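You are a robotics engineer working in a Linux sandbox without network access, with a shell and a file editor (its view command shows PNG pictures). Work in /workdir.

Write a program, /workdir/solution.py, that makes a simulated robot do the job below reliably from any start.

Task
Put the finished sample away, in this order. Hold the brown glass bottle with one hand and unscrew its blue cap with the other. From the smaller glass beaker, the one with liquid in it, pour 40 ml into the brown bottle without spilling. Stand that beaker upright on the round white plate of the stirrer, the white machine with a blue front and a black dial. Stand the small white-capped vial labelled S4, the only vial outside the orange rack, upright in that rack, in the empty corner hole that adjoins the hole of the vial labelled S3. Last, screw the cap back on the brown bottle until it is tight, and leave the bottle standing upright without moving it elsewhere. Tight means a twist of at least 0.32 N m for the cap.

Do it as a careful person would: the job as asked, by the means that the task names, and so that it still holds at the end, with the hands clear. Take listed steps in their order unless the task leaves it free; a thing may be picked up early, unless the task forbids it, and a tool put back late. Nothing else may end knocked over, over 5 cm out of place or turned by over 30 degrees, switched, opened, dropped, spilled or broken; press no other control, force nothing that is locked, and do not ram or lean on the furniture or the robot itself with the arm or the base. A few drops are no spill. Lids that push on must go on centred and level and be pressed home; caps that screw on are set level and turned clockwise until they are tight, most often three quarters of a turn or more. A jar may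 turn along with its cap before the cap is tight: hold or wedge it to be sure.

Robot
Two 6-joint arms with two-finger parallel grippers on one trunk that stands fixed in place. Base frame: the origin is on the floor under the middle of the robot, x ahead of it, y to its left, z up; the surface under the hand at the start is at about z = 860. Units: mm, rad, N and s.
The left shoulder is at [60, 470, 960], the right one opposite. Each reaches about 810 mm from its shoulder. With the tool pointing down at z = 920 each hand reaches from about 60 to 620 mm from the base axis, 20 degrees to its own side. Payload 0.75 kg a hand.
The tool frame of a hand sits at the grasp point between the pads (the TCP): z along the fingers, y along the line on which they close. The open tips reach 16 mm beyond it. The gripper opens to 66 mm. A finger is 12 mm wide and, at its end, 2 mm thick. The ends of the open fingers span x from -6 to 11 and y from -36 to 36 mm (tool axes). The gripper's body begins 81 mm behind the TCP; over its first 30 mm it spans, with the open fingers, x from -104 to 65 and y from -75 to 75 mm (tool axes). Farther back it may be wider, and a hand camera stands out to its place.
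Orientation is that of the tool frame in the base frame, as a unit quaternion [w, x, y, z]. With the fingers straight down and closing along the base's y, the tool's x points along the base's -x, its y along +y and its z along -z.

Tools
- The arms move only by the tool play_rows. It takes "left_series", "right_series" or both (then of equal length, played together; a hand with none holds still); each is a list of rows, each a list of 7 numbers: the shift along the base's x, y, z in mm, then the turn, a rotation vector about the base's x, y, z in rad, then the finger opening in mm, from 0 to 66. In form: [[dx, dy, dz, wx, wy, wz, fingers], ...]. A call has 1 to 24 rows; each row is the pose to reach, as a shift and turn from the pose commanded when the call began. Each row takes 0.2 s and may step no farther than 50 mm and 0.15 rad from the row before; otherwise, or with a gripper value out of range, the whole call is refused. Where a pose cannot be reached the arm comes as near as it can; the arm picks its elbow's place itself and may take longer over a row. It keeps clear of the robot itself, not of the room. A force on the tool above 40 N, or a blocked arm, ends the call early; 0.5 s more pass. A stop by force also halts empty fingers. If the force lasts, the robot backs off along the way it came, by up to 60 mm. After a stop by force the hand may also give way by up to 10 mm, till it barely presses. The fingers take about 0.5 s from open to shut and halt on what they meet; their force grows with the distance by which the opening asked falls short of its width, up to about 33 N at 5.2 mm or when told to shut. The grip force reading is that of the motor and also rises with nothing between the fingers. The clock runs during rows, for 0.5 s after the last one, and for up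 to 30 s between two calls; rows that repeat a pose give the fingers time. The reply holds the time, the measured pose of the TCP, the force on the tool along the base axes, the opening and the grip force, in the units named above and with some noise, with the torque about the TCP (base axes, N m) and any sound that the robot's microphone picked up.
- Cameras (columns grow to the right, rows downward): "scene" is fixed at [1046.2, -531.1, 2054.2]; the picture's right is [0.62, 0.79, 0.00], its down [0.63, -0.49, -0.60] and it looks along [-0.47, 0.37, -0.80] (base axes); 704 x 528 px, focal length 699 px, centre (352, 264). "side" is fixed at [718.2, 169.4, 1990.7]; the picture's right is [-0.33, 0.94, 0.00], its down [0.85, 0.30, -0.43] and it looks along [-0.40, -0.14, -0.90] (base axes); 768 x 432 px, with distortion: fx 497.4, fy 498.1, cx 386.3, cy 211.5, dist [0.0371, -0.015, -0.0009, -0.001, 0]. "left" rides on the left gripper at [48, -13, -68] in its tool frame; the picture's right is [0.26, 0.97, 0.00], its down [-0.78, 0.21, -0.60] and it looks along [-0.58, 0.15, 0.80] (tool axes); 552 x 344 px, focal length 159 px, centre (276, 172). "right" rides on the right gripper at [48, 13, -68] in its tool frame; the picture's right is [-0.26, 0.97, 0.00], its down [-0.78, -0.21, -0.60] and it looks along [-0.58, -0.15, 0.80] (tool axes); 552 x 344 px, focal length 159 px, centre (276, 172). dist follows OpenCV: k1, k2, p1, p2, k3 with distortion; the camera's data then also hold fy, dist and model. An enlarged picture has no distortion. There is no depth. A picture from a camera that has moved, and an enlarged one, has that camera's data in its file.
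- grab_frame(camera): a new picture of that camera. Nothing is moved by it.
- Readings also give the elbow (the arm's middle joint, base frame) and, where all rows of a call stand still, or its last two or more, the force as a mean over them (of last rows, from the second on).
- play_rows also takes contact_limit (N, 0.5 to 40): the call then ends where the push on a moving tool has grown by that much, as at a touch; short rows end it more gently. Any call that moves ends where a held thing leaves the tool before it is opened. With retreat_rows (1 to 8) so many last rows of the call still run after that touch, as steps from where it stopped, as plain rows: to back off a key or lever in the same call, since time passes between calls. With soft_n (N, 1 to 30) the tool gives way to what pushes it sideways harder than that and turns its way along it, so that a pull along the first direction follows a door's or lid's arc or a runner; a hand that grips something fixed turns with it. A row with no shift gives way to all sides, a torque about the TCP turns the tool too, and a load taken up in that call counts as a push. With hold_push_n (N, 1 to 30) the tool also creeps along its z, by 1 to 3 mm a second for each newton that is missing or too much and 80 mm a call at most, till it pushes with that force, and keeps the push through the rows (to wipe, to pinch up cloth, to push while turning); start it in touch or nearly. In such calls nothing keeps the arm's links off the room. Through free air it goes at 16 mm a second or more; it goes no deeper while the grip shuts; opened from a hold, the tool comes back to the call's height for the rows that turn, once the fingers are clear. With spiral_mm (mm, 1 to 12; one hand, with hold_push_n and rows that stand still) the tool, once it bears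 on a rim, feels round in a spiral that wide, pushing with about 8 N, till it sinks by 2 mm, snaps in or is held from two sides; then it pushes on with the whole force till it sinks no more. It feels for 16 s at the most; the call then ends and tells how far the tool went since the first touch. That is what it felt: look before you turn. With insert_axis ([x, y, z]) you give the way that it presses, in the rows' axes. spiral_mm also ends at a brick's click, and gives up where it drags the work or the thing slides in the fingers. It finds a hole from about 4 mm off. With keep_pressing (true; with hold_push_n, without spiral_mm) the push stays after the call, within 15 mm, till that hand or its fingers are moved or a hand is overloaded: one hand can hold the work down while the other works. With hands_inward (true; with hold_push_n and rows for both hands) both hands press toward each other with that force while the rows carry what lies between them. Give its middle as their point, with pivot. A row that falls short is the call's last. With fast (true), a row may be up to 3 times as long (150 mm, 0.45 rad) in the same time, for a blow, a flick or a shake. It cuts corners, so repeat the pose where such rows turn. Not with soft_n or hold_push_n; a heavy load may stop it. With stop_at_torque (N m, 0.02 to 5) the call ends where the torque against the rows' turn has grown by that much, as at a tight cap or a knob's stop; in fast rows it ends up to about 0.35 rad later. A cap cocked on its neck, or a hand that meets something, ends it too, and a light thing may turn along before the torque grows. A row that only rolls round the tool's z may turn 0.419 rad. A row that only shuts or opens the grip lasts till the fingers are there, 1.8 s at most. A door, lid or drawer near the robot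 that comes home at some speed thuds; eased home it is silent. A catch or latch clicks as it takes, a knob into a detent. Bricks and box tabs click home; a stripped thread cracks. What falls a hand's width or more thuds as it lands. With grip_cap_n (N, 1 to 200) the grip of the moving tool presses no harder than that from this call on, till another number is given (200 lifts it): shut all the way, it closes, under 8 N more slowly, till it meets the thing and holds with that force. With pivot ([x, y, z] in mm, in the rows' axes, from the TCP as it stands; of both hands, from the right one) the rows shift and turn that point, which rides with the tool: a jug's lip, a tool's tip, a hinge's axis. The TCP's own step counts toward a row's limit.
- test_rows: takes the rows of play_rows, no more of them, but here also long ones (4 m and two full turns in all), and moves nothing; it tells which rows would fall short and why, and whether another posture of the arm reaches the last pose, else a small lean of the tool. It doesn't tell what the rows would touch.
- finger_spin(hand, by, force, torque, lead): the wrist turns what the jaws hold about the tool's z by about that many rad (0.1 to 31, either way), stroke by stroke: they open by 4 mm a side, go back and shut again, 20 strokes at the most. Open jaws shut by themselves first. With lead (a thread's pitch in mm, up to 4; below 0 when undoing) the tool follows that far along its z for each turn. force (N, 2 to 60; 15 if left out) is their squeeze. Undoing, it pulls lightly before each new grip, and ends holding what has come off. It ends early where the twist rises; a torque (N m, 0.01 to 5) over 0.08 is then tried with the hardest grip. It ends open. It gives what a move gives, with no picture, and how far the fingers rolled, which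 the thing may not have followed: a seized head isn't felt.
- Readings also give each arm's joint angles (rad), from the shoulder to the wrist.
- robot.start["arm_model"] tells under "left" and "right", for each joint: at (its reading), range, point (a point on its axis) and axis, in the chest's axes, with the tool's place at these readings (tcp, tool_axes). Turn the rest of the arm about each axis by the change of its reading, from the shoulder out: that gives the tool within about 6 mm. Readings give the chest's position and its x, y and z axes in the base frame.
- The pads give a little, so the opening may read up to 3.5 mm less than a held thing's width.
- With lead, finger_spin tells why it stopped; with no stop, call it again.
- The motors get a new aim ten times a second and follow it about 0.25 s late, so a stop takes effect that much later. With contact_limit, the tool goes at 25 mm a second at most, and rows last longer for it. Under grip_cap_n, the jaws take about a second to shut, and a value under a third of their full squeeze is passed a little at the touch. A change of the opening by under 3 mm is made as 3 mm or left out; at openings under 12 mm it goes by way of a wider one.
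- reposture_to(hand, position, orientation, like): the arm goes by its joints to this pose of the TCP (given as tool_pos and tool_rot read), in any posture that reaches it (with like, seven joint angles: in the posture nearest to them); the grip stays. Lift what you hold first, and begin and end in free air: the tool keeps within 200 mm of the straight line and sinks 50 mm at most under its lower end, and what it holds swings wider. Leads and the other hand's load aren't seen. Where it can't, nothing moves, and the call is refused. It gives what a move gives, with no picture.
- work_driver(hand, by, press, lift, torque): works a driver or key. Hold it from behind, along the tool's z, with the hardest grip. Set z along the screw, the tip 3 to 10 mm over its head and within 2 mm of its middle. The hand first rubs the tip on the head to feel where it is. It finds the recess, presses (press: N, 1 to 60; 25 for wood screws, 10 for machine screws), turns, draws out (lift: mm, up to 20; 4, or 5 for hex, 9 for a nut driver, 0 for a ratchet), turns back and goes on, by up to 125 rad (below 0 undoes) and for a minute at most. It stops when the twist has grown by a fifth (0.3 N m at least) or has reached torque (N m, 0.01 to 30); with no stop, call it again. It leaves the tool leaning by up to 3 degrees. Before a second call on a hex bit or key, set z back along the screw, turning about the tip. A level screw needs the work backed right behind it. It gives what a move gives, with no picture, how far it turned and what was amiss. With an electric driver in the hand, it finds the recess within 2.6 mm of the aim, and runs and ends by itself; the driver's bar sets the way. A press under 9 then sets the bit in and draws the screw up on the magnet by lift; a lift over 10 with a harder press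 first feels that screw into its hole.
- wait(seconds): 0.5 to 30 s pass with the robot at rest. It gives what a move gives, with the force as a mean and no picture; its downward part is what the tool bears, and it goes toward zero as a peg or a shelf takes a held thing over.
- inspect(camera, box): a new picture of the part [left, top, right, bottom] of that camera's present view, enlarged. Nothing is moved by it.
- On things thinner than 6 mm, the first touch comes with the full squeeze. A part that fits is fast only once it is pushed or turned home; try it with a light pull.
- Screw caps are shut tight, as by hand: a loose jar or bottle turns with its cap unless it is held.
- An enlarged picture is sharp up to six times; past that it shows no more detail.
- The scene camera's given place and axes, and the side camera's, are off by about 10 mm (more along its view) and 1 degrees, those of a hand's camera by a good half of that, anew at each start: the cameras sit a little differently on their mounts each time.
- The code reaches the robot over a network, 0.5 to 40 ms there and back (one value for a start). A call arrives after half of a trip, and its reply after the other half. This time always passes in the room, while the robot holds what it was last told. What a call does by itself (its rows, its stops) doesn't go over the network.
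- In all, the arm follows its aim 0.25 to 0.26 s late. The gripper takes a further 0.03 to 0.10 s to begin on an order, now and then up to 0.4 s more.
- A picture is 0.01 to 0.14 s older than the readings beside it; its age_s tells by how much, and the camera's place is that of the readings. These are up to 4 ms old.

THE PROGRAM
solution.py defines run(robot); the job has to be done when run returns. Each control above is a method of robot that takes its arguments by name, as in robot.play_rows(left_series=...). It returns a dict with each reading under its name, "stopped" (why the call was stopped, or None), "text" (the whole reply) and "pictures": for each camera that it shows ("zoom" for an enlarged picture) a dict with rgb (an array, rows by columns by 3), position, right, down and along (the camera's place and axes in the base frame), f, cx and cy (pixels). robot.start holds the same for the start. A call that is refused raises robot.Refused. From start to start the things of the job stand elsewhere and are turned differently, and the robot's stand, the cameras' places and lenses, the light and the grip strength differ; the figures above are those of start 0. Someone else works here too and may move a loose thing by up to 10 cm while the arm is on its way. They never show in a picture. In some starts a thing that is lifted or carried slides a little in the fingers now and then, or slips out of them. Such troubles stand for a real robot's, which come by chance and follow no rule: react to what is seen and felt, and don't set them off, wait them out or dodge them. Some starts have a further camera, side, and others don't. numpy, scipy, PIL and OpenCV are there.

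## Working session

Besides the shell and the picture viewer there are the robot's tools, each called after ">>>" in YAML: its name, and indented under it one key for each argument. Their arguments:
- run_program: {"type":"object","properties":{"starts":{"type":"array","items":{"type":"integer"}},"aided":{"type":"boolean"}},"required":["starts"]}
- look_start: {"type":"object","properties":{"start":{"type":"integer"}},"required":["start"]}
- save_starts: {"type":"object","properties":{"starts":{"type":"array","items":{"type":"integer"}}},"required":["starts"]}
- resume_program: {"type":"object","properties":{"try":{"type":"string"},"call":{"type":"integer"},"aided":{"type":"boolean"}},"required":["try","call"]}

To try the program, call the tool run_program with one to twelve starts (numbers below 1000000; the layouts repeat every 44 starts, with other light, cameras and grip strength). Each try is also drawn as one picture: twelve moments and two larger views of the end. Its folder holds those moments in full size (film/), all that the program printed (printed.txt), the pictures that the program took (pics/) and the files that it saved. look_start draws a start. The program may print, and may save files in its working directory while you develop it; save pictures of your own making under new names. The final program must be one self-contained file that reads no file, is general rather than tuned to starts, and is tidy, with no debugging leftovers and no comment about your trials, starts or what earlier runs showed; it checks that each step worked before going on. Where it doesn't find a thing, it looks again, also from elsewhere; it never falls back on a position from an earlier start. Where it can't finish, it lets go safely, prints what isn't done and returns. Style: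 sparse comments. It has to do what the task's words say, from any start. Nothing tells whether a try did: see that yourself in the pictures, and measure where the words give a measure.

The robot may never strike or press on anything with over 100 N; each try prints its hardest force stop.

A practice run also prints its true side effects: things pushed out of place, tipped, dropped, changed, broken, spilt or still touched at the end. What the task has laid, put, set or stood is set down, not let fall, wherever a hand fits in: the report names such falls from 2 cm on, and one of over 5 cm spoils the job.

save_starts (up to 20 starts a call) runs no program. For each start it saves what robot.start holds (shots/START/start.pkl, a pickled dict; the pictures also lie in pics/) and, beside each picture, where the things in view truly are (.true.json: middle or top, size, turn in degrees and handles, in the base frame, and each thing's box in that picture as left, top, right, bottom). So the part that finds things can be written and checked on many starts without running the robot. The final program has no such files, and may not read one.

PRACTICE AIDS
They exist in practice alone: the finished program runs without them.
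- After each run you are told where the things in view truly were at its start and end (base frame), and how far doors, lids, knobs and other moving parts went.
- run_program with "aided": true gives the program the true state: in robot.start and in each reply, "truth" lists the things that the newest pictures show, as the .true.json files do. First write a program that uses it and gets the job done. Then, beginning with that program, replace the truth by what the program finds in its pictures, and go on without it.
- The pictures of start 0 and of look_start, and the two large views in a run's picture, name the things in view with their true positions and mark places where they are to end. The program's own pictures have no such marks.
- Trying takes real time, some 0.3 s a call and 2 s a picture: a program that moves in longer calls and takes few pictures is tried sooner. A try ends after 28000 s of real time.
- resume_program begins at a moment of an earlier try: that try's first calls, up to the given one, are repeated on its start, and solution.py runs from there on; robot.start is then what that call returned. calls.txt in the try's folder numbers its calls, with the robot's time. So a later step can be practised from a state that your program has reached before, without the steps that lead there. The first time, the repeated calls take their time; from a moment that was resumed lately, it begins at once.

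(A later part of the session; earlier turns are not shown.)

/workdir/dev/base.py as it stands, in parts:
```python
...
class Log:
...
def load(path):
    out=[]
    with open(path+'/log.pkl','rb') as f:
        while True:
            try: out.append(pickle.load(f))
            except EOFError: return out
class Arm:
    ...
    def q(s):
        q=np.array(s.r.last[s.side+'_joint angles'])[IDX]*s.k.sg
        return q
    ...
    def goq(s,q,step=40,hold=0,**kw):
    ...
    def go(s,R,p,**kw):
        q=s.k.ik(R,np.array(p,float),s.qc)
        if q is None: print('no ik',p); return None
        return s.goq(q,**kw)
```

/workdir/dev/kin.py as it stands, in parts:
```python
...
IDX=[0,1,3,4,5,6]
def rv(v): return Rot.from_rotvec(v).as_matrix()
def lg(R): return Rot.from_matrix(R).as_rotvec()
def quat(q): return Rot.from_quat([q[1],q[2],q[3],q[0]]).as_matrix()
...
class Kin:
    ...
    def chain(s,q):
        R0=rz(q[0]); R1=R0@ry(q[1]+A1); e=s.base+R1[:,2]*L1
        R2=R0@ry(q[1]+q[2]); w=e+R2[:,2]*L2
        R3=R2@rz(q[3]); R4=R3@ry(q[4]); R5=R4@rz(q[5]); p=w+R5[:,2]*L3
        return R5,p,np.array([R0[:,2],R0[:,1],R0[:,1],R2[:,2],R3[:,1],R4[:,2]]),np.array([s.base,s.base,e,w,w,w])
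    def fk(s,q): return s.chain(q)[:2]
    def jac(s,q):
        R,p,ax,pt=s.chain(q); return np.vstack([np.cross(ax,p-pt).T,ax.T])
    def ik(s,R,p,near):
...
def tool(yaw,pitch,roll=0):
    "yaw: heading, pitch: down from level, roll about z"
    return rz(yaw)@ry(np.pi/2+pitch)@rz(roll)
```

View /workdir/v/a.png

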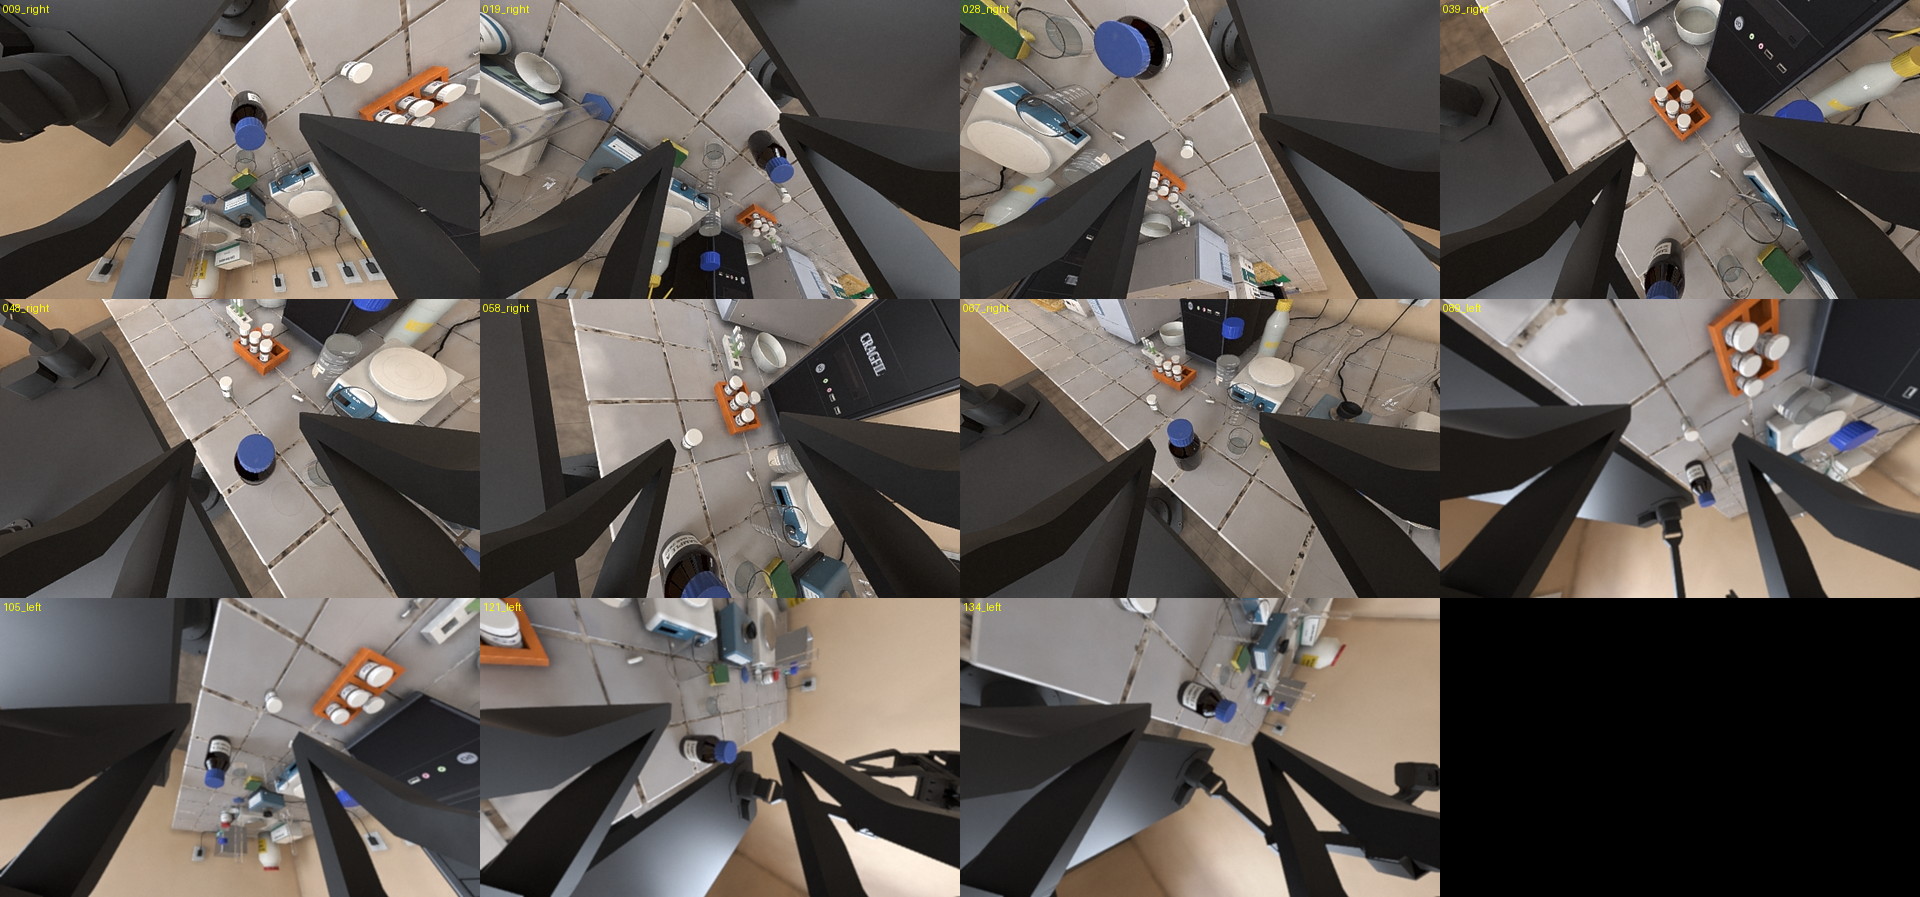

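```bash
cd /workdir; cat > dev/an1.py <<'E'
from base import *
np.set_printoptions(precision=1,suppress=True,linewidth=200)
for run in ('006_start0',):
  L=load('/workdir/runs/'+run)
  for side in ('right','left'):
    k=Kin(side); prev=None
    for i,c in enumerate(L):
        if c['call']=='play_rows' and c['tag']['side']==side:
            o=c['out']; q=np.array(o[side+'_joint angles'])[IDX]*k.sg; qc=c['tag']['qc']
            R,p=k.fk(qc); Rr=quat(o[side+'_tool_rot'])
            if prev is not None and i%2==0 or i<8:
                J=k.jac(q); J[:3]/=1000
                print(i,side[0],(qc-q)*1000,np.sign(qc-(qc if prev is None else prev)).astype(int),p-o[side+'_tool_pos'],lg(R@Rr.T)*1000,'q4 %.2f'%q[4])
            prev=qc
E
cd dev; python3 an1.py | head -48
```

```text
1 r [  7.4   1.4 -14.8 -12.2  -3.9  -0.4] [0 0 0 0 0 0] [0.1 2.8 5.4] [  9.1 -20.2   3.8] q4 1.56
3 r [ -3.8 -20.1   5.    9.2  -0.2   1.6] [-1 -1  1 -1  1  1] [-3.4 -2.3  5.4] [17.9 -7.  -4.8] q4 1.75
5 r [ -4.4  20.3 -19.9   8.8   2.1  -7. ] [-1  1 -1  1  1 -1] [ 5.2  2.5 -0.8] [6.8 5.5 5.1] q4 1.79
7 r [ -1.4   7.9 -15.1  11.1  -1.6   2.8] [ 1  1 -1 -1  1  1] [1.  3.8 0.9] [12.9  4.3 -2.5] q4 1.80
32 r [ -5.3  -3.8  -3.8  24.6 -20.6 -15.2] [0 0 0 0 0 0] [1.3 2.2 7.5] [ 31.  -13.3   6.6] q4 0.95
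34 r [  -9.4  -28.5    6.5  111.4  -15.9 -116.8] [-1 -1  1 -1 -1 -1] [-2.5 -2.5 12.4] [ 24.3 -26.3  14. ] q4 0.17
36 r [ -5.8  10.1 -20.8  31.7   5.6 -31.5] [ 1  1 -1  1  1 -1] [2.1 3.9 4.7] [14.3 -0.9 15. ] q4 0.62
38 r [ -1.5 -14.4  -1.3  60.9  -4.7 -60.1] [-1 -1  1  1 -1 -1] [-0.4 -0.3 11.2] [ 20.7 -30.9   2. ] q4 0.34
40 r [ -6.5  -8.4   4.7  42.2  -8.3 -43.4] [ 1 -1  1 -1  1  1] [-0.6  0.4  4.6] [ 22.1 -15.4   8.5] q4 0.58
42 r [-10.   -1.1   0.9  20.2 -23.2 -19.7] [ 1  1 -1 -1  1  1] [3.  2.  3.3] [21.  -4.8 10. ] q4 0.94
44 r [-14.5 -28.5   8.6  26.4  -8.2 -31.4] [-1 -1  1  1  1 -1] [-0.8 -4.1  9.6] [ 28.6 -13.1  10.3] q4 0.94
46 r [-10.5  -0.6 -11.4  22.8 -10.1 -19.4] [-1  1 -1  1  1  1] [3.  0.2 6.2] [ 19.3 -17.1   7.2] q4 1.03
48 r [ -9.4   3.1   7.2  59.6 -22.3 -64.7] [ 1  1  1 -1 -1  1] [ 0.6  1.  -1.9] [ 8.3 -1.2 17.1] q4 0.35
50 r [-30.1 -22.   21.5  33.6 -23.1 -38. ] [-1 -1  1  1  1  1] [ 0.  -4.1 -0.3] [ 19.6 -10.2   7.3] q4 1.03
52 r [ -8.1   3.1 -12.7  17.2 -10.2 -17.5] [ 1  1 -1 -1  1 -1] [3.4 1.5 4.7] [16.6 -6.8 11.1] q4 1.04
54 r [ -8.7 -38.3  19.5  43.5 -23.5 -41.5] [ 1 -1  1  1 -1 -1] [-2.7 -4.6 16.7] [ 47.1 -10.6  14.3] q4 0.74
56 r [-20.  -11.1  18.3  53.5 -32.3 -50. ] [-1 -1  1 -1 -1  1] [ 0.6 -0.7  1.2] [ 24.1 -21.6   1.3] q4 0.57
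58 r [-10.1  14.9 -16.3  66.8   0.2 -70.4] [ 1  1 -1  1 -1 -1] [3.6 3.8 4.1] [13.7 -7.8 10.2] q4 0.35
60 r [ -7.6  -9.   11.9  22.9 -19.4 -20.5] [-1 -1  1 -1  1  1] [-0.4  0.5  0.6] [ 17.8 -11.    3.4] q4 0.69
62 r [ -5.  10. -11.   3.   4. -11.] [ 1  1 -1 -1  1 -1] [2.2 0.3 0.1] [0.2 5.2 8. ] q4 2.05
72 l [ 1.2 -8.1 -0.2  8.7 -0.2  9. ] [0 0 0 0 0 0] [0.9 2.4 4. ] [  0.4 -12.6  -3.7] q4 2.02
74 l [ -5.2 -45.8  19.9  13.2 -20.2  -5.9] [ 1 -1  1 -1 -1  1] [-3.5  3.6 15.3] [-19.1 -43.5   5.4] q4 1.41
76 l [  9.8 -24.8  -5.5  -7.9   5.1   2. ] [ 1 -1  1  1 -1 -1] [-1.8  3.7 11.8] [-18.3 -15.8   7.2] q4 1.37
96 l [ -7.4 -31.1  18.9  48.3 -13.4 -47.3] [ 1 -1  1  1 -1  1] [-2.7  4.6 10.9] [-26.8 -32.4   7.2] q4 0.63
98 l [  1.5 -14.5  12.9  -0.5 -29.6  -1.5] [ 1  1 -1 -1  1  1] [ 1.5 -0.7  5.2] [-21.9 -20.9   5.7] q4 1.15
100 l [ -5.3 -45.6  18.2   4.7 -33.3  -7.3] [-1 -1  1 -1 -1 -1] [-4.4  4.1 24.5] [-47.7 -34.7  11.7] q4 0.64
102 l [ -4.  -43.6   2.7   8.9 -18.4  -8. ] [-1 -1 -1  1  1 -1] [-4.2  4.6 24.3] [-44.1 -36.2   6.7] q4 0.96
104 l [ -6.3 -21.4  29.3  20.6 -23.7 -17.3] [-1  1 -1  1  1 -1] [-0.7  1.6  3.9] [-12.3 -17.2  12.2] q4 1.34
106 l [ -1.4 -41.2  14.6  43.  -19.2 -41.8] [ 1 -1  1  1 -1  1] [-2.5  5.7 19.8] [-34.9 -37.4   6.3] q4 0.45
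108 l [ -4.2 -45.   28.5 -17.2 -31.8   9.8] [ 1 -1  1 -1  1  1] [-4.6  5.9 14.6] [-40.4 -22.2  10.5] q4 0.50
110 l [ -1.4 -33.3   8.7  17.9 -11.6 -16.4] [ 1 -1 -1  1  1 -1] [-2.3  4.8 11.1] [-16.8 -34.8  11.4] q4 1.03
112 l [ -2.2  -2.2   8.   25.2 -21.8 -23.3] [-1  1  1  1 -1 -1] [ 2.  -0.4  0.4] [ -9.  -13.8  10.2] q4 0.60
114 l [ -4.7   4.9 -17.6  21.1  -0.3 -21.3] [ 1  1 -1  1  1 -1] [ 2.8 -2.3  5.4] [ -6.7 -17.8  14.5] q4 1.03
116 l [-20.  -14.9  11.2  73.   -1.8 -75.8] [-1 -1  1  1 -1 -1] [-1.2  0.8  3.9] [-12.2 -24.4  11.1] q4 0.52
118 l [ -5.6   2.6  -4.6   8.2 -22.8 -10.9] [ 1  1 -1 -1  1  1] [ 3.7 -2.1  3.4] [ -7.1 -20.6   7.6] q4 0.77
120 l [ -3.2 -29.9   0.5  12.6 -15.7 -10. ] [-1 -1 -1  1  1 -1] [-0.9  1.5 11.4] [-23.8 -40.    0.7] q4 1.06
122 l [  1.3  -8.1   4.   -3.3 -32.3   4.4] [ 1  1 -1 -1 -1  1] [ 2.8 -0.5  6.9] [-22.9 -30.4   5.3] q4 0.87
124 l [ -4.3 -36.   24.1   2.3 -38.8  -8. ] [ 1 -1  1 -1 -1 -1] [-4.3  2.9 10. ] [-18.4 -38.8  20.7] q4 0.72
126 l [ -2.7 -25.7  -5.1   9.6   3.2  -2.7] [ 1 -1 -1  1  1 -1] [-4.1  1.5  9.1] [  6.2 -27.2   0.6] q4 1.52
```

```bash
cd /workdir; cat > dev/an1.py <<'E'
from base import *
from scipy.optimize import least_squares
np.set_printoptions(precision=2,suppress=True,linewidth=200)
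def grav(k,q):
    R,p,ax,pt=k.chain(q); g=np.array([0,0,-1.]); out=np.zeros((6,4))
    lev=[(pt[2]-pt[1])/300,(pt[3]-pt[2])/300,R[:,2],R[:,0]]
    for j in range(6):
        for m,(l,last) in enumerate(zip(lev,(1,2,5,5))):
            if j<=last: out[j,m]=ax[j]@np.cross(l,g)
    return out
if __name__=='__main__':
 for run in ('006_start0','006_start12'):
  L=load('/workdir/runs/'+run)
  for side in ('right','left'):
    k=Kin(side); prev=None; D=[]
    for i,c in enumerate(L):
        if c['call']=='play_rows' and c['tag']['side']==side:
            o=c['out']; q=np.array(o[side+'_joint angles'])[IDX]*k.sg; qc=c['tag']['qc']
            if prev is not None and i+1<len(L) and L[i+1]['call']=='grab_frame': D.append((qc,q,np.clip((qc-prev)/.04,-1,1),grav(k,q)))
            prev=qc
    def res(x):
        out=[]
        for qc,q,s,G in D:
            R,p=k.fk(qc); q2=k.ik(R@rv(x[3:6]/1000),p+x[:3],qc)
            out.append((q2-q)*1000-s*x[6:12]-x[12:18]*(G@np.array([x[18],x[19],x[20],x[21]])))
        return np.r_[np.ravel(out),(x[12:18]-1)*[10,100,.1,.1,.1,.1]]
    x0=np.zeros(22); x0[12:18]=1
    S=least_squares(res,x0,loss='soft_l1',f_scale=2); x=S.x
    print(run,side,'off',x[:6],'db',x[6:12],'k',x[12:18],'m',x[18:],'rms',S.fun[:-6].reshape(-1,6).std(0))
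    R,p=k.fk(np.array(L[0]['out'][side+'_joint angles'])[IDX]*k.sg); print('   cmd0',p+x[:3],Rot.from_matrix(R@rv(x[3:6]/1000)).as_quat()*1000)
E
cd dev; python3 an1.py
```

```text
006_start0 right off [-2.73 -1.86  2.9  -5.53 -9.2  -0.58] db [ 2.45 14.38  6.05  2.92  3.93  4.22] k [ 1.    1.    0.07 -7.    6.55  8.64] m [-15.22 -15.62  -1.22   0.59] rms [4.16 6.31 8.46 4.01 6.23 6.16]
   cmd0 [ 286.71 -304.57 1207.09] [  -1.29 1000.      0.88    2.01]
006_start0 left off [ -1.12   0.3    3.29   1.42 -14.15   0.75] db [ 2.6  17.33  9.8   0.24  4.96  2.15] k [ 1.    1.    0.43  1.25 -0.13  1.41] m [-18.77  -8.54 -13.39   2.13] rms [3.57 4.74 9.42 4.4  5.54 5.26]
   cmd0 [ 298.91  470.78 1161.48] [  0.87 999.99  -0.72   3.37]
006_start12 right off [ -1.12  -0.43   3.06  -0.15 -11.65   0.32] db [ 3.04 16.19  8.27  2.19  2.88  3.34] k [ 1.    1.    0.63  6.35  6.3  -8.31] m [-17.64 -12.14  -0.45  -0.58] rms [2.87 4.77 4.3  3.75 3.96 4.77]
   cmd0 [ 299.1  -470.51 1160.77] [  -0.37 1000.     -1.35    0.62]
006_start12 left off [ -2.2    1.18   3.96   0.23 -11.13  -1.4 ] db [ 2.57 19.08  9.05  0.29  5.31  3.2 ] k [ 1.    1.    0.21  1.16 -0.28  5.36] m [-19.73 -14.17  -9.03   0.47] rms [2.46 3.84 7.74 4.58 4.94 6.46]
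   cmd0 [ 298.23  470.7  1162.14] [  -0.7  1000.     -0.11    2.86]
```

```bash
cd /workdir; cat > dev/vis.py <<'E'
from base import *
import cv2, json, glob
TZ=860.
class Cam:
    def __init__(s,d,rgb=None):
        s.p=np.array(d['position'],float); M=np.array([d['right'],d['down'],d['along']],float).T
        u,_,v=np.linalg.svd(M); s.R=u@v; s.f=d['f']; s.c=np.array([d['cx'],d['cy']]); s.rgb=d.get('rgb') if rgb is None else rgb
    def proj(s,P):
        d=(np.asarray(P,float)-s.p)@s.R; return s.c+s.f*d[...,:2]/np.maximum(d[...,2:],1e-3)
    def ray(s,uv):
        uv=np.asarray(uv,float); d=np.concatenate([(uv-s.c)/s.f,np.ones(uv.shape[:-1]+(1,))],-1); return d@s.R.T
    def hit(s,uv,z):
        d=s.ray(uv); return s.p+d*((z-s.p[2])/d[...,2:])
def pic(path):
    return Cam(json.load(open(path[:-4]+'.json')),cv2.imread(path)[...,::-1].copy())
def ortho(c,img,x0,x1,y0,y1,res,z=TZ):
    X,Y=np.meshgrid(np.arange(x0,x1,res),np.arange(y0,y1,res),indexing='ij')
    uv=(c.proj(np.dstack([X,Y,np.full_like(X,z)]))-.5).astype(np.float32)
    return cv2.remap(img,uv[...,0],uv[...,1],cv2.INTER_LINEAR,borderValue=0)
E
cd dev; python3 - <<'E'
from vis import *
d='/workdir/runs/006_start0/pics/'
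ims=[ortho(c,c.rgb,230.,760.,-560.,400.,1.) for c in map(pic,[d+'000_scene.png',d+'009_right.png',d+'048_right.png',d+'105_left.png'])]
cv2.imwrite('../v/a.png',np.vstack([np.hstack(ims[:2]),np.hstack(ims[2:])])[...,::-1])
E
```

```text
(no output)
```

View /workdir/v/a.png

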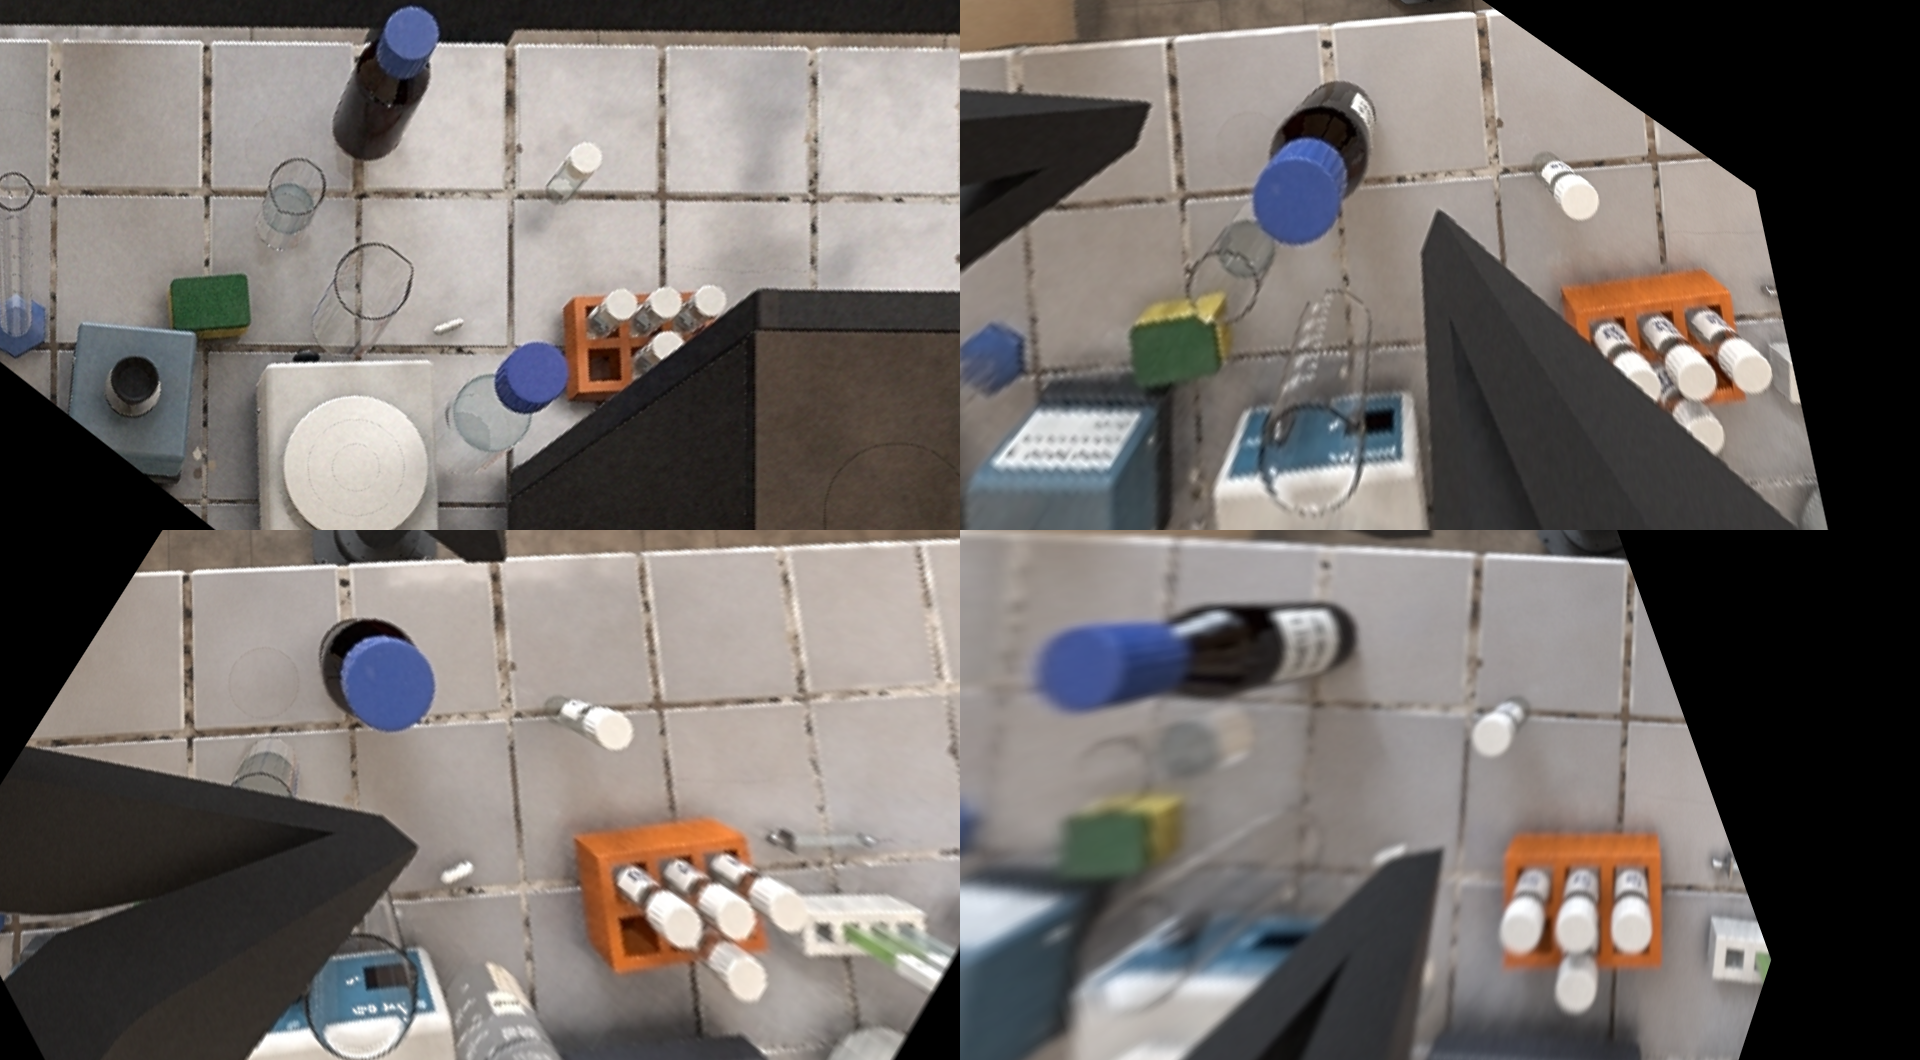

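```bash
cd /workdir/dev; cat > loc.py <<'E'
from vis import *
from scipy.optimize import least_squares
X0,X1,Y0,Y1,RES=200.,720.,-620.,520.,1.
def flat(c,valid=None):
    g=np.log(c.rgb.astype(np.float32).mean(2)+8)
    sc=c.f*RES/max(100,(c.p[2]-TZ)/max(.3,-c.R[2,2]))
    if sc>1.3: g=cv2.GaussianBlur(g,(0,0),sc*.4)
    o=ortho(c,g,X0,X1,Y0,Y1,RES)
    rgb=c.rgb.astype(np.float32); v=rgb.mean(2)
    ok=np.ones(g.shape,np.uint8) if valid is None else valid.astype(np.uint8)
    m=ortho(c,ok,X0,X1,Y0,Y1,RES)>0
    X,Y=np.meshgrid(np.arange(X0,X1,RES),np.arange(Y0,Y1,RES),indexing='ij')
    d=np.sqrt((X-c.p[0])**2+(Y-c.p[1])**2+(c.p[2]-TZ)**2)
    m&=(d*d/(c.p[2]-TZ)/c.f<5)&(((X-c.p[0])*c.R[0,2]+(Y-c.p[1])*c.R[1,2]+(TZ-c.p[2])*c.R[2,2])>10)
    h=cv2.GaussianBlur(o,(0,0),1.2)-cv2.GaussianBlur(o,(0,0),7)
    m=cv2.erode(m.astype(np.uint8),np.ones((9,9),np.uint8))>0
    return np.clip(h,-.5,.3)*m,m
def keypoints(h,m,step):
    e=cv2.cornerMinEigenVal(cv2.GaussianBlur(h,(0,0),1),15)*cv2.erode(m.astype(np.uint8),np.ones((21,21),np.uint8))
    mx=cv2.dilate(e,np.ones((step,step),np.uint8))
    i,j=np.nonzero((e==mx)&(e>np.percentile(e[m],60)))
    return np.c_[i,j]
def match(ref,pts,h,m,half,rad,thr):
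    out=[]; P=half+rad; hp=np.pad(h,P); rp=np.pad(ref,P)
    for i,j in pts:
        if not m[max(0,i-rad//2):i+rad//2+1,max(0,j-rad//2):j+rad//2+1].any(): continue
        t=rp[i+P-half:i+P+half+1,j+P-half:j+P+half+1]; w=hp[i:i+2*P+1,j:j+2*P+1]
        s=cv2.matchTemplate(w,t,cv2.TM_CCOEFF_NORMED); a,b=np.unravel_index(s.argmax(),s.shape)
        if s[a,b]<thr or min(a,b)<1 or max(a,b)>=2*rad: continue
        H=-np.array([[s[a+1,b]+s[a-1,b]-2*s[a,b],(s[a+1,b+1]+s[a-1,b-1]-s[a+1,b-1]-s[a-1,b+1])/4],[0,s[a,b+1]+s[a,b-1]-2*s[a,b]]]); H[1,0]=H[0,1]
        ev,V=np.linalg.eigh(H)
        if ev[0]<=1e-4: continue
        d=np.linalg.solve(H,[(s[a+1,b]-s[a-1,b])/2,(s[a,b+1]-s[a,b-1])/2])
        if np.abs(d).max()>1.5: continue
        out.append((i,j,i+a-rad+d[0],j+b-rad+d[1],s[a,b],*((V*np.sqrt(ev/ev[1])).T.ravel())))
    return np.array(out).reshape(-1,9)
def world(ij): return np.c_[X0+ij[:,0]*RES,Y0+ij[:,1]*RES,np.full(len(ij),TZ)]
def moved(c,x):
    import copy; n=copy.copy(c); n.p=c.p+x[:3]; n.R=rv(x[3:]/1000)@c.R; return n
def localise(c0,ref,pts,valid=None):
    c=c0; x=np.zeros(6); rng=np.random.default_rng(0)
    for half,rad,thr,sc in((32,50,.4,4),(22,10,.55,1.5),(16,4,.65,.6),(16,3,.65,.5)):
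        h,m=flat(c,valid); M=match(ref,pts,h,m,half,rad,thr)
        if len(M)<5: return None
        P=world(M[:,:2]); uv=c.proj(world(M[:,2:4])); W=M[:,5:].reshape(-1,2,2)
        def res(x,k=slice(None)):
            e=(moved(c0,x).hit(uv[k],TZ)-P[k])[:,:2]
            return np.r_[np.einsum('nij,nj->ni',W[k],e).ravel(),x[:3]/20*sc,x[3:]/70*sc]
        if rad>20:
            r0=res(x)[:-6]; J=np.array([(res(x+d)[:-6]-r0) for d in np.eye(6)]).T; best=(-1,None)
            pr=np.diag(np.r_[[1/15]*3,[1/60]*3]*1)*2
            for _ in range(300):
                k=rng.choice(len(M),3,replace=False); rows=np.r_[2*k,2*k+1]
                y=np.linalg.lstsq(np.vstack([J[rows],pr]),np.r_[-r0[rows],np.zeros(6)],rcond=None)[0]
                n=(M[:,4]*np.exp(-((r0+J@y).reshape(-1,2)**2).sum(1)/32)).sum()
                if n>best[0]: best=(n,y)
            x=best[1]
        S=least_squares(res,x,loss='cauchy',f_scale=sc); x=S.x; c=moved(c0,x)
    e=np.linalg.norm(S.fun[:-6].reshape(-1,2),axis=1); inl=e<1.2
    return dict(cam=c,x=x,n=int(inl.sum()),N=len(M),rms=float(np.sqrt((e[inl]**2).mean())) if inl.any() else 9,P=P[inl],uv=uv[inl],W=W[inl])
if __name__=='__main__':
    import sys
    np.set_printoptions(precision=1,suppress=True,linewidth=200)
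    for run in sys.argv[1:]:
        d='/workdir/runs/'+run; L=load(d); sc=pic(d+'/pics/000_scene.png')
        ref,m=flat(sc); pts=keypoints(ref,m,17); print(len(pts)); out=[]
        for i,c in enumerate(L):
            if c['call']=='grab_frame':
                side=c['kw']['camera']; cam=pic(d+'/pics/%03d_%s.png'%(i,side)); r=localise(cam,ref,pts)
                if r is None: print(i,'fail'); continue
                if i%8<2: print(i,side,r['x'],r['n'],r['N'],round(r['rms'],2))
                r['cam'].rgb=None; cam.rgb=None; r.update(i=i,side=side,c0=cam,rd=L[i-1]['out'],qc=L[i-1]['tag']['qc']); out.append(r)
        sc.rgb=None; pickle.dump((sc,out),open(d+'/loc.pk','wb'))
E
time python3 loc.py 006_start0 006_start12
```

```text
323Traceback (most recent call last):
  File "/workdir/dev/loc.py", line 69, in <module>
    side=c['kw']['camera']; cam=pic(d+'/pics/%03d_%s.png'%(i,side)); r=localise(cam,ref,pts)
                                ~~~^^^^^^^^^^^^^^^^^^^^^^^^^^^^^^^^
  File "/workdir/dev/vis.py", line 15, in pic
    return Cam(json.load(open(path[:-4]+'.json')),cv2.imread(path)[...,::-1].copy())
                         ~~~~^^^^^^^^^^^^^^^^^^^
FileNotFoundError: [Errno 2] No such file or directory: '/workdir/runs/006_start0/pics/004_right.json'

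real	0m1.660s
user	0m1.531s
sys	0m0.246s
```

```bash
cd /workdir/dev; head -12 ../runs/006_start0/calls.txt; ls ../runs/006_start0/pics | grep png | tr '\n' ' ' | cut -c1-400; python3 -c "
from base import *
L=load('../runs/006_start0'); print([c['call'][0] for c in L[:14]])"
```

```text
1 3.2 s play_rows
2 3.2 s grab_frame
3 7.7 s play_rows
4 7.7 s grab_frame
5 9.2 s play_rows
6 9.2 s grab_frame
7 11.4 s play_rows
8 11.4 s grab_frame
9 13.3 s play_rows
10 13.3 s grab_frame
11 15.8 s play_rows
12 15.8 s grab_frame
000_left.png 000_right.png 000_scene.png 000_side.png 002_right.png 005_right.png 007_right.png 009_right.png 012_right.png 014_right.png 017_right.png 019_right.png 021_right.png 024_right.png 026_right.png 028_right.png 031_right.png 033_right.png 035_right.png 039_right.png 041_right.png 044_right.png 046_right.png 048_right.png 051_right.png 053_right.png 055_right.png 058_right.png 060_right.
['s', 'p', 'g', 'p', 'g', 'p', 'g', 'p', 'g', 'p', 'g', 'p', 'g', 'p']
```

```bash
cd /workdir/dev; python3 - <<'E'
s=open('loc.py').read()
s=s.replace("print(len(pts)); out=[]","print(len(pts)); out=[]; fs=iter([f for f in sorted(glob.glob(d+'/pics/*.png')) if '/000_' not in f])").replace("pic(d+'/pics/%03d_%s.png'%(i,side))","pic(next(fs))")
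open('loc.py','w').write(s)
E
time python3 loc.py 006_start0 006_start12
```

```text
323
8 right [ 27.9  -5.9  -8.9  -2.9  18.7 -90.7] 23 23 0.44
16 right [ 21.4  -0.5  -9.8  -0.2  15.  -91.9] 27 30 0.27
24 right [ 22.   -1.2 -11.   -1.9   8.5 -89.2] 19 20 0.32
33 right [ 25.2  -0.8 -11.1  33.9  55.5 -66.5] 33 34 0.53
41 right [ 26.2   3.3  -9.   35.5  68.9 -55. ] 23 24 0.27
49 right [ 31.5   1.2 -10.9  37.3  62.2 -62.2] 26 29 0.36
57 right [ -3.3  43.6  -2.2 -47.3   2.4 -48.8] 9 10 0.33
64 left [33.9 -6.4 -3.5 -6.3 39.2 41.2] 21 23 0.5
73 left [ 31.3   0.5 -15.1 -23.3  61.4  37.8] 19 19 0.45
80 left [36.9 -5.6 -0.8 -6.5 65.8 36.5] 17 19 0.43
88 left [32.3 -6.6  0.3  0.1 62.1 37.2] 15 15 0.53
97 left [ 21.4 -13.1 -13.8  -6.2  20.2  49.3] 7 7 0.15
105 fail
113 left [14.  -7.9  1.1 12.9 35.4 39.7] 5 5 0.24
121 left [ 56.   -3.2   2.7  -8.3 139.   45.6] 13 14 0.46
125 fail
342
8 right [ -7.7 -15.9  23.4  48.2  53.   30.8] 18 20 0.37
16 right [  8.  -19.2  15.8  92.1  12.3  26.2] 27 27 0.36
24 right [  9.6 -23.3  14.8  71.   59.4  24.6] 8 8 0.51
33 right [-10.1 -40.6   4.4 111.4  30.1  14. ] 11 11 0.3
41 right [ -2.7 -25.4  20.8  61.2  32.5 -11.4] 19 20 0.38
49 right [  0.7 -29.8   6.3  61.2  58.8 -12.7] 17 18 0.35
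57 right [ -6.5 -20.3  17.1  56.9  35.8  11.2] 17 17 0.35
65 left [  3.8 -13.3  -2.9  59.9 -45.6   7.2] 23 26 0.52
81 left [  8.2  -9.6   4.9  64.3 -12.9   3.6] 17 18 0.36
89 left [18.9 -4.9  4.7 45.9 10.5  0.2] 11 11 0.35
104 left [ -6.6 -12.4  -3.4  73.1 -75.1 -11.6] 14 14 0.54
112 left [ 11.   -3.2  -3.8  61.   -3.5 -13.4] 18 19 0.39
120 left [  6.3  -2.  -29.2  13.6   3.4 -36.8] 13 13 0.51
real	1m10.647s
user	1m6.984s
sys	0m5.598s
```

```bash
cd /workdir/dev; cat > an2.py <<'E'
from loc import *
from an1 import grav
import sys
np.set_printoptions(precision=1,suppress=True,linewidth=220)
for run in sys.argv[1:]:
  sc,out=pickle.load(open('/workdir/runs/'+run+'/loc.pk','rb'))
  out=[r for r in out if r['n']>=12]
  K={s:Kin(s) for s in('left','right')}; prev={}
  for r in out:
    s=r['side']; k=K[s]; o=r['rd']; q=np.array(o[s+'_joint angles'])[IDX]*k.sg
    R,p=quat(o[s+'_tool_rot']),np.array(o[s+'_tool_pos']); q2=k.ik(R,p,q); r['q']=q2; R,p=k.fk(q2)
    r['Rc']=R.T@r['c0'].R; r['pc']=R.T@(r['c0'].p-p); r['G']=grav(k,q2); r['us']=sc.proj(r['P'])
    J=k.jac(q2); J[:3]/=1000; r['tau']=J.T@np.r_[o.get(s+'_mean force'),o[s+'_ft_torque']]
  def model(x,r,use):
    s=r['side']; y=x[6:36] if s=='right' else x[36:66]; G=r['G']
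    dq=y[:6].copy()
    if 'g' in use:
        dq[1]+=y[12]*G[1,0]+y[13]*G[1,1]; dq[2]+=y[14]*G[2,1]+y[15]*G[2,2]; dq[3]+=y[16]*G[3,2]; dq[4]+=y[17]*G[4,2]
    if 's' in use: dq+=y[18:24]*np.tanh((G@[1,1,.5,-.05])*10)
    R,p=K[s].fk(r['q']+dq/1000)
    if 'b' in use:
        B=rv(np.r_[y[27:29],0]/1000); R=B@R; p=B@(p-K[s].base)+K[s].base+y[24:27]
    c=copy.copy(r['c0']); c.R=R@rv(y[9:12]/1000)@r['Rc']; c.p=p+R@(r['pc']+y[6:9]); return c
  import copy
  sig=np.r_[[8,8,12,15,15,15],np.tile(np.r_[[40]*6,[4]*3,[8]*3,[30]*6,[10]*6,[5]*3,[10]*3],2)]
  for use in ('','g','gs','gsb'):
    def res(x):
        s2=moved(sc,x[:6]); E=[]
        for r in out:
            e=(model(x,r,use).hit(r['uv'],TZ)-s2.hit(r['us'],TZ))[:,:2]; E.append(np.einsum('nij,nj->ni',r['W'],e).ravel()/4)
        return np.r_[np.concatenate(E),x/sig]
    S=least_squares(res,np.zeros(66),loss='soft_l1',x_scale=sig,max_nfev=15); x=S.x
    print(run,use,len(out),'rms',(S.fun[:-66]*4).std().round(2),'scene',x[:6])
    if use in('g','gsb'):
      for y in(x[6:36],x[36:]): print('    off',y[:6],'cam',y[6:12],'g',y[12:18],'s',y[18:24],'b',y[24:29])
E
time python3 an2.py 006_start0 006_start12
```

```text
006_start0  47 rms 0.59 scene [ -8.5   4.3 -12.4   3.7  12.4   7.7]
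006_start0 g 47 rms 0.54 scene [ -7.4   3.7 -12.1   3.4  13.    7.2]
    off [-3.8 -2.5 -0.3 10.4 12.5 80.8] cam [-2.2 -3.3 10.   0.8 -3.7  1.9] g [ 0.1  3.5  2.1 -2.2 -3.4 -1.2] s [-0. -0.  0. -0.  0.  0.] b [ 0. -0.  0. -0.  0.]
    off [  7.8   5.6  -1.3 -20.7  11.3 -47.4] cam [-5.1 -0.5  3.8  7.7 -1.4 -1. ] g [-10.6   5.5   2.4 -18.   -6.7   5.7] s [0. 0. 0. 0. 0. 0.] b [0. 0. 0. 0. 0.]
006_start0 gs 47 rms 0.54 scene [ -7.5   3.6 -12.2   3.5  13.    7.2]
006_start0 gsb 47 rms 0.5 scene [-5.5  1.5 -9.9  3.8 12.6  6.4]
    off [-4.4  0.2 -4.6 10.3 12.9 80.9] cam [-2.  -3.3 10.1  0.9 -3.9  1.9] g [-2.   5.5  2.6 -1.2 -0.9 -2.3] s [ 0.   0.  -0.3 -0.6  0.2 -1.1] b [ 0.7 -1.2  0.9  1.4  0.5]
    off [  6.9   6.5  -7.3 -16.5  15.  -45.8] cam [-5.2 -0.6  2.8  6.3  0.1 -0.9] g [-10.8   4.6  -1.  -14.1  -3.7   1.8] s [-0.   0.4 -0.5 -2.3  0.6 -1.4] b [ 1.1  0.6  0.  -3.8 15.5]
006_start12  43 rms 0.67 scene [  5.7  10.6 -11.9  -1.1  15.8  -5.2]
006_start12 g 43 rms 0.62 scene [  4.7  10.8 -12.5  -1.2  15.8  -5. ]
    off [-19.9  -8.3  -2.1  86.2  -5.7 -21.2] cam [  5.6  -2.8 -16.7   7.4  -6.2  -0.1] g [ 3.1  0.5  4.2  1.1 -1.6 -2.7] s [ 0. -0.  0. -0. -0. -0.] b [-0.  0.  0. -0.  0.]
    off [-15.8  -3.9  -7.2  68.7  30.6  11.5] cam [-0.2 -3.   1.6 -3.8  3.5  0.9] g [ 2.7  5.9  0.1 12.4  8.1 -7.3] s [0. 0. 0. 0. 0. 0.] b [0. 0. 0. 0. 0.]
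006_start12 gs 43 rms 0.61 scene [  4.6  10.6 -12.4  -1.2  15.7  -5.2]
006_start12 gsb 43 rms 0.6 scene [  3.2   6.1 -11.6  -0.8  15.4  -8.4]
    off [-22.5  -5.6   0.4  85.4  -7.6 -21.1] cam [  5.7  -2.7 -14.8   7.5  -6.6  -0.1] g [ 3.4 -1.7  3.1  3.  -0.8 -0.8] s [ 0.  -0.3  0.   0.5 -0.2 -0.3] b [-2.  -1.5  3.7  1.8  4.2]
    off [-19.   -3.1 -10.2  68.4  30.9  11.3] cam [-0.1 -3.   0.5 -3.7  3.5  0.9] g [ 0.8  6.5  1.5 10.1  9.2 -8.3] s [ 0.  -0.2 -0.6 -0.9  1.   3.1] b [ 0.7 -0.4 -1.2  2.2 -1.1]
real	0m19.358s
user	0m27.344s
sys	0m0.120s
```

```bash
cd /workdir; cat > solution.py <<'E'
import sys; sys.path.insert(0,'/workdir/dev')
from base import *
def run(robot):
    r=Log(robot)
    for side,p,pitch in(('right',[370,-130,1080],np.pi/2),('left',[370,-100,1080],.2)):
        a=Arm(r,side); home=a.qc.copy(); p=np.array(p,float)
        yaw=np.arctan2(*(p-a.k.base)[[1,0]])
        a.go(tool(yaw,pitch,0),p,hold=2); q0=a.qc.copy()
        for d in [*range(0,41,4),*range(36,-41,-4),*range(-36,1,4)]:
            a.goq(q0+d/1000*np.array([.5,1,-1,.5,.5,.5]))
        for i in range(3): r.tag=dict(side=side,qc=a.qc.copy()); r.wait(seconds=2)
        a.goq(home)
E
```

```text
(no output)
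```

>>> run_program:
  starts: [12]

```text
start 12: the program ran to its end; ended at 92 s after 92 calls; force stops 0; side effects: none; picture: runs/007_start12/film.png
truly, at the start (base frame, mm): lab bottle middle [349.0, -109.0, 928.0], turned 161.0 degrees; small beaker middle [377.0, -206.0, 896.0], turned 101.0 degrees; stirrer plate top [700.0, -120.0, 930.0], turned -90.0 degrees; sample vial middle [400.0, 100.0, 888.0], turned -90.0 degrees; vial rack back third hole top [583.0, 134.0, 864.0], turned -87.0 degrees; measuring cylinder middle [540.0, -440.0, 985.0], turned -90.0 degrees; jar lid middle [535.0, -620.0, 929.0], turned -100.0 degrees; weighing dish middle [538.0, -535.0, 871.0], turned -90.0 degrees; fluorescence detector zero key middle [601.0, 641.0, 992.0], slid to -0.0 (shut 0.0, open 1.0); salt jar middle [535.0, -620.0, 896.0], turned -100.0 degrees; glass syringe middle [537.0, 374.0, 865.0], turned 86.0 degrees; cap middle [349.0, -109.0, 989.0], turned 161.0 degrees; fluorescence detector read key middle [601.0, 641.0, 961.0], slid to -0.0 (shut 0.0, open 1.0); cell lid middle [694.0, 511.0, 1059.0], turned to -0.0 degrees (shut 0.0, open 120.0); bottle cap middle [560.0, -735.0, 983.0], turned -80.0 degrees; mixer cup middle [630.0, -330.0, 951.0], slid to -0.0 (shut 0.0, open 4.0)
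truly, at the end (base frame, mm): lab bottle middle [349.0, -109.0, 928.0], turned 161.0 degrees; small beaker middle [377.0, -206.0, 896.0], turned 101.0 degrees; stirrer plate top [700.0, -120.0, 930.0], turned -90.0 degrees; sample vial middle [400.0, 100.0, 888.0], turned -90.0 degrees; vial rack back third hole top [583.0, 134.0, 864.0], turned -87.0 degrees; measuring cylinder middle [540.0, -440.0, 985.0], turned -90.0 degrees; jar lid middle [535.0, -620.0, 929.0], turned -100.0 degrees; fluorescence detector zero key middle [601.0, 641.0, 992.0], slid to -0.0 (shut 0.0, open 1.0); weighing dish middle [538.0, -535.0, 871.0], turned -90.0 degrees; salt jar middle [535.0, -620.0, 896.0], turned -100.0 degrees; glass syringe middle [537.0, 374.0, 865.0], turned 86.0 degrees; fluorescence detector read key middle [601.0, 641.0, 961.0], slid to -0.0 (shut 0.0, open 1.0); cap middle [349.0, -109.0, 989.0], turned 161.0 degrees; cell lid middle [694.0, 511.0, 1059.0], turned to -0.0 degrees (shut 0.0, open 120.0); fluorescence detector ok key middle [600.0, 669.0, 953.0], slid to -0.0 (shut 0.0, open 1.0); syringe plunger middle [531.0, 296.0, 865.0], slid to -0.0 (shut 0.0, open 60.0)
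truly, parts that move: fluorescence detector zero key slides from 0 (shut) to 1 (open) mm: -0 at the start, -0 to -0 on the way, -0 at the end; fluorescence detector read key slides from 0 (shut) to 1 (open) mm: -0 at the start, -0 to -0 on the way, -0 at the end; cell lid turns from 0 (shut) to 120 (open) degrees: -0 at the start, -0 to -0 on the way, -0 at the end; mixer cup slides from 0 (shut) to 4 (open) mm: -0 at the start, -0 to -0 on the way, -0 at the end; stirrer dial turns from 0 (shut) to 180 (open) degrees: 0 at the start, 0 to 0 on the way, 0 at the end; fluorescence detector ok key slides from 0 (shut) to 1 (open) mm: -0 at the start, -0 to -0 on the way, -0 at the end; syringe plunger slides from 0 (shut) to 60 (open) mm: -0 at the start, -0 to -0 on the way, -0 at the end
```

```bash
cd /workdir/dev; python3 - <<'E'
from base import *
np.set_printoptions(precision=1,suppress=True,linewidth=220)
L=load('../runs/007_start12')
for side in('right','left'):
    k=Kin(side); C=[c for c in L if c['tag'] and c['tag']['side']==side]
    j0=[i for i,c in enumerate(C) if np.allclose(c['tag']['qc'],C[i+1]['tag']['qc'])][0] if 1 else 0 if False else None
    q0=C[j0]['tag']['qc']
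    for n,c in enumerate(C[j0:-1]):
        o=c['out']; q=np.array(o[side+'_joint angles'])[IDX]*k.sg; R,p=quat(o[side+'_tool_rot']),np.array(o[side+'_tool_pos']); q2=k.ik(R,p,q)
        J=k.jac(q); J[:3]/=1000
        if n%2==1 or n>41: print(side[0],'%3.0f'%((c['tag']['qc']-q0)[1]*1000),(q-q0)*1000,p-k.fk(q0)[1],(J.T@np.r_[o[side+'_ft_force'],o[side+'_ft_torque']])[:3])
E
```

```text
Traceback (most recent call last):
  File "<stdin>", line 6, in <module>
IndexError: list index out of range
```

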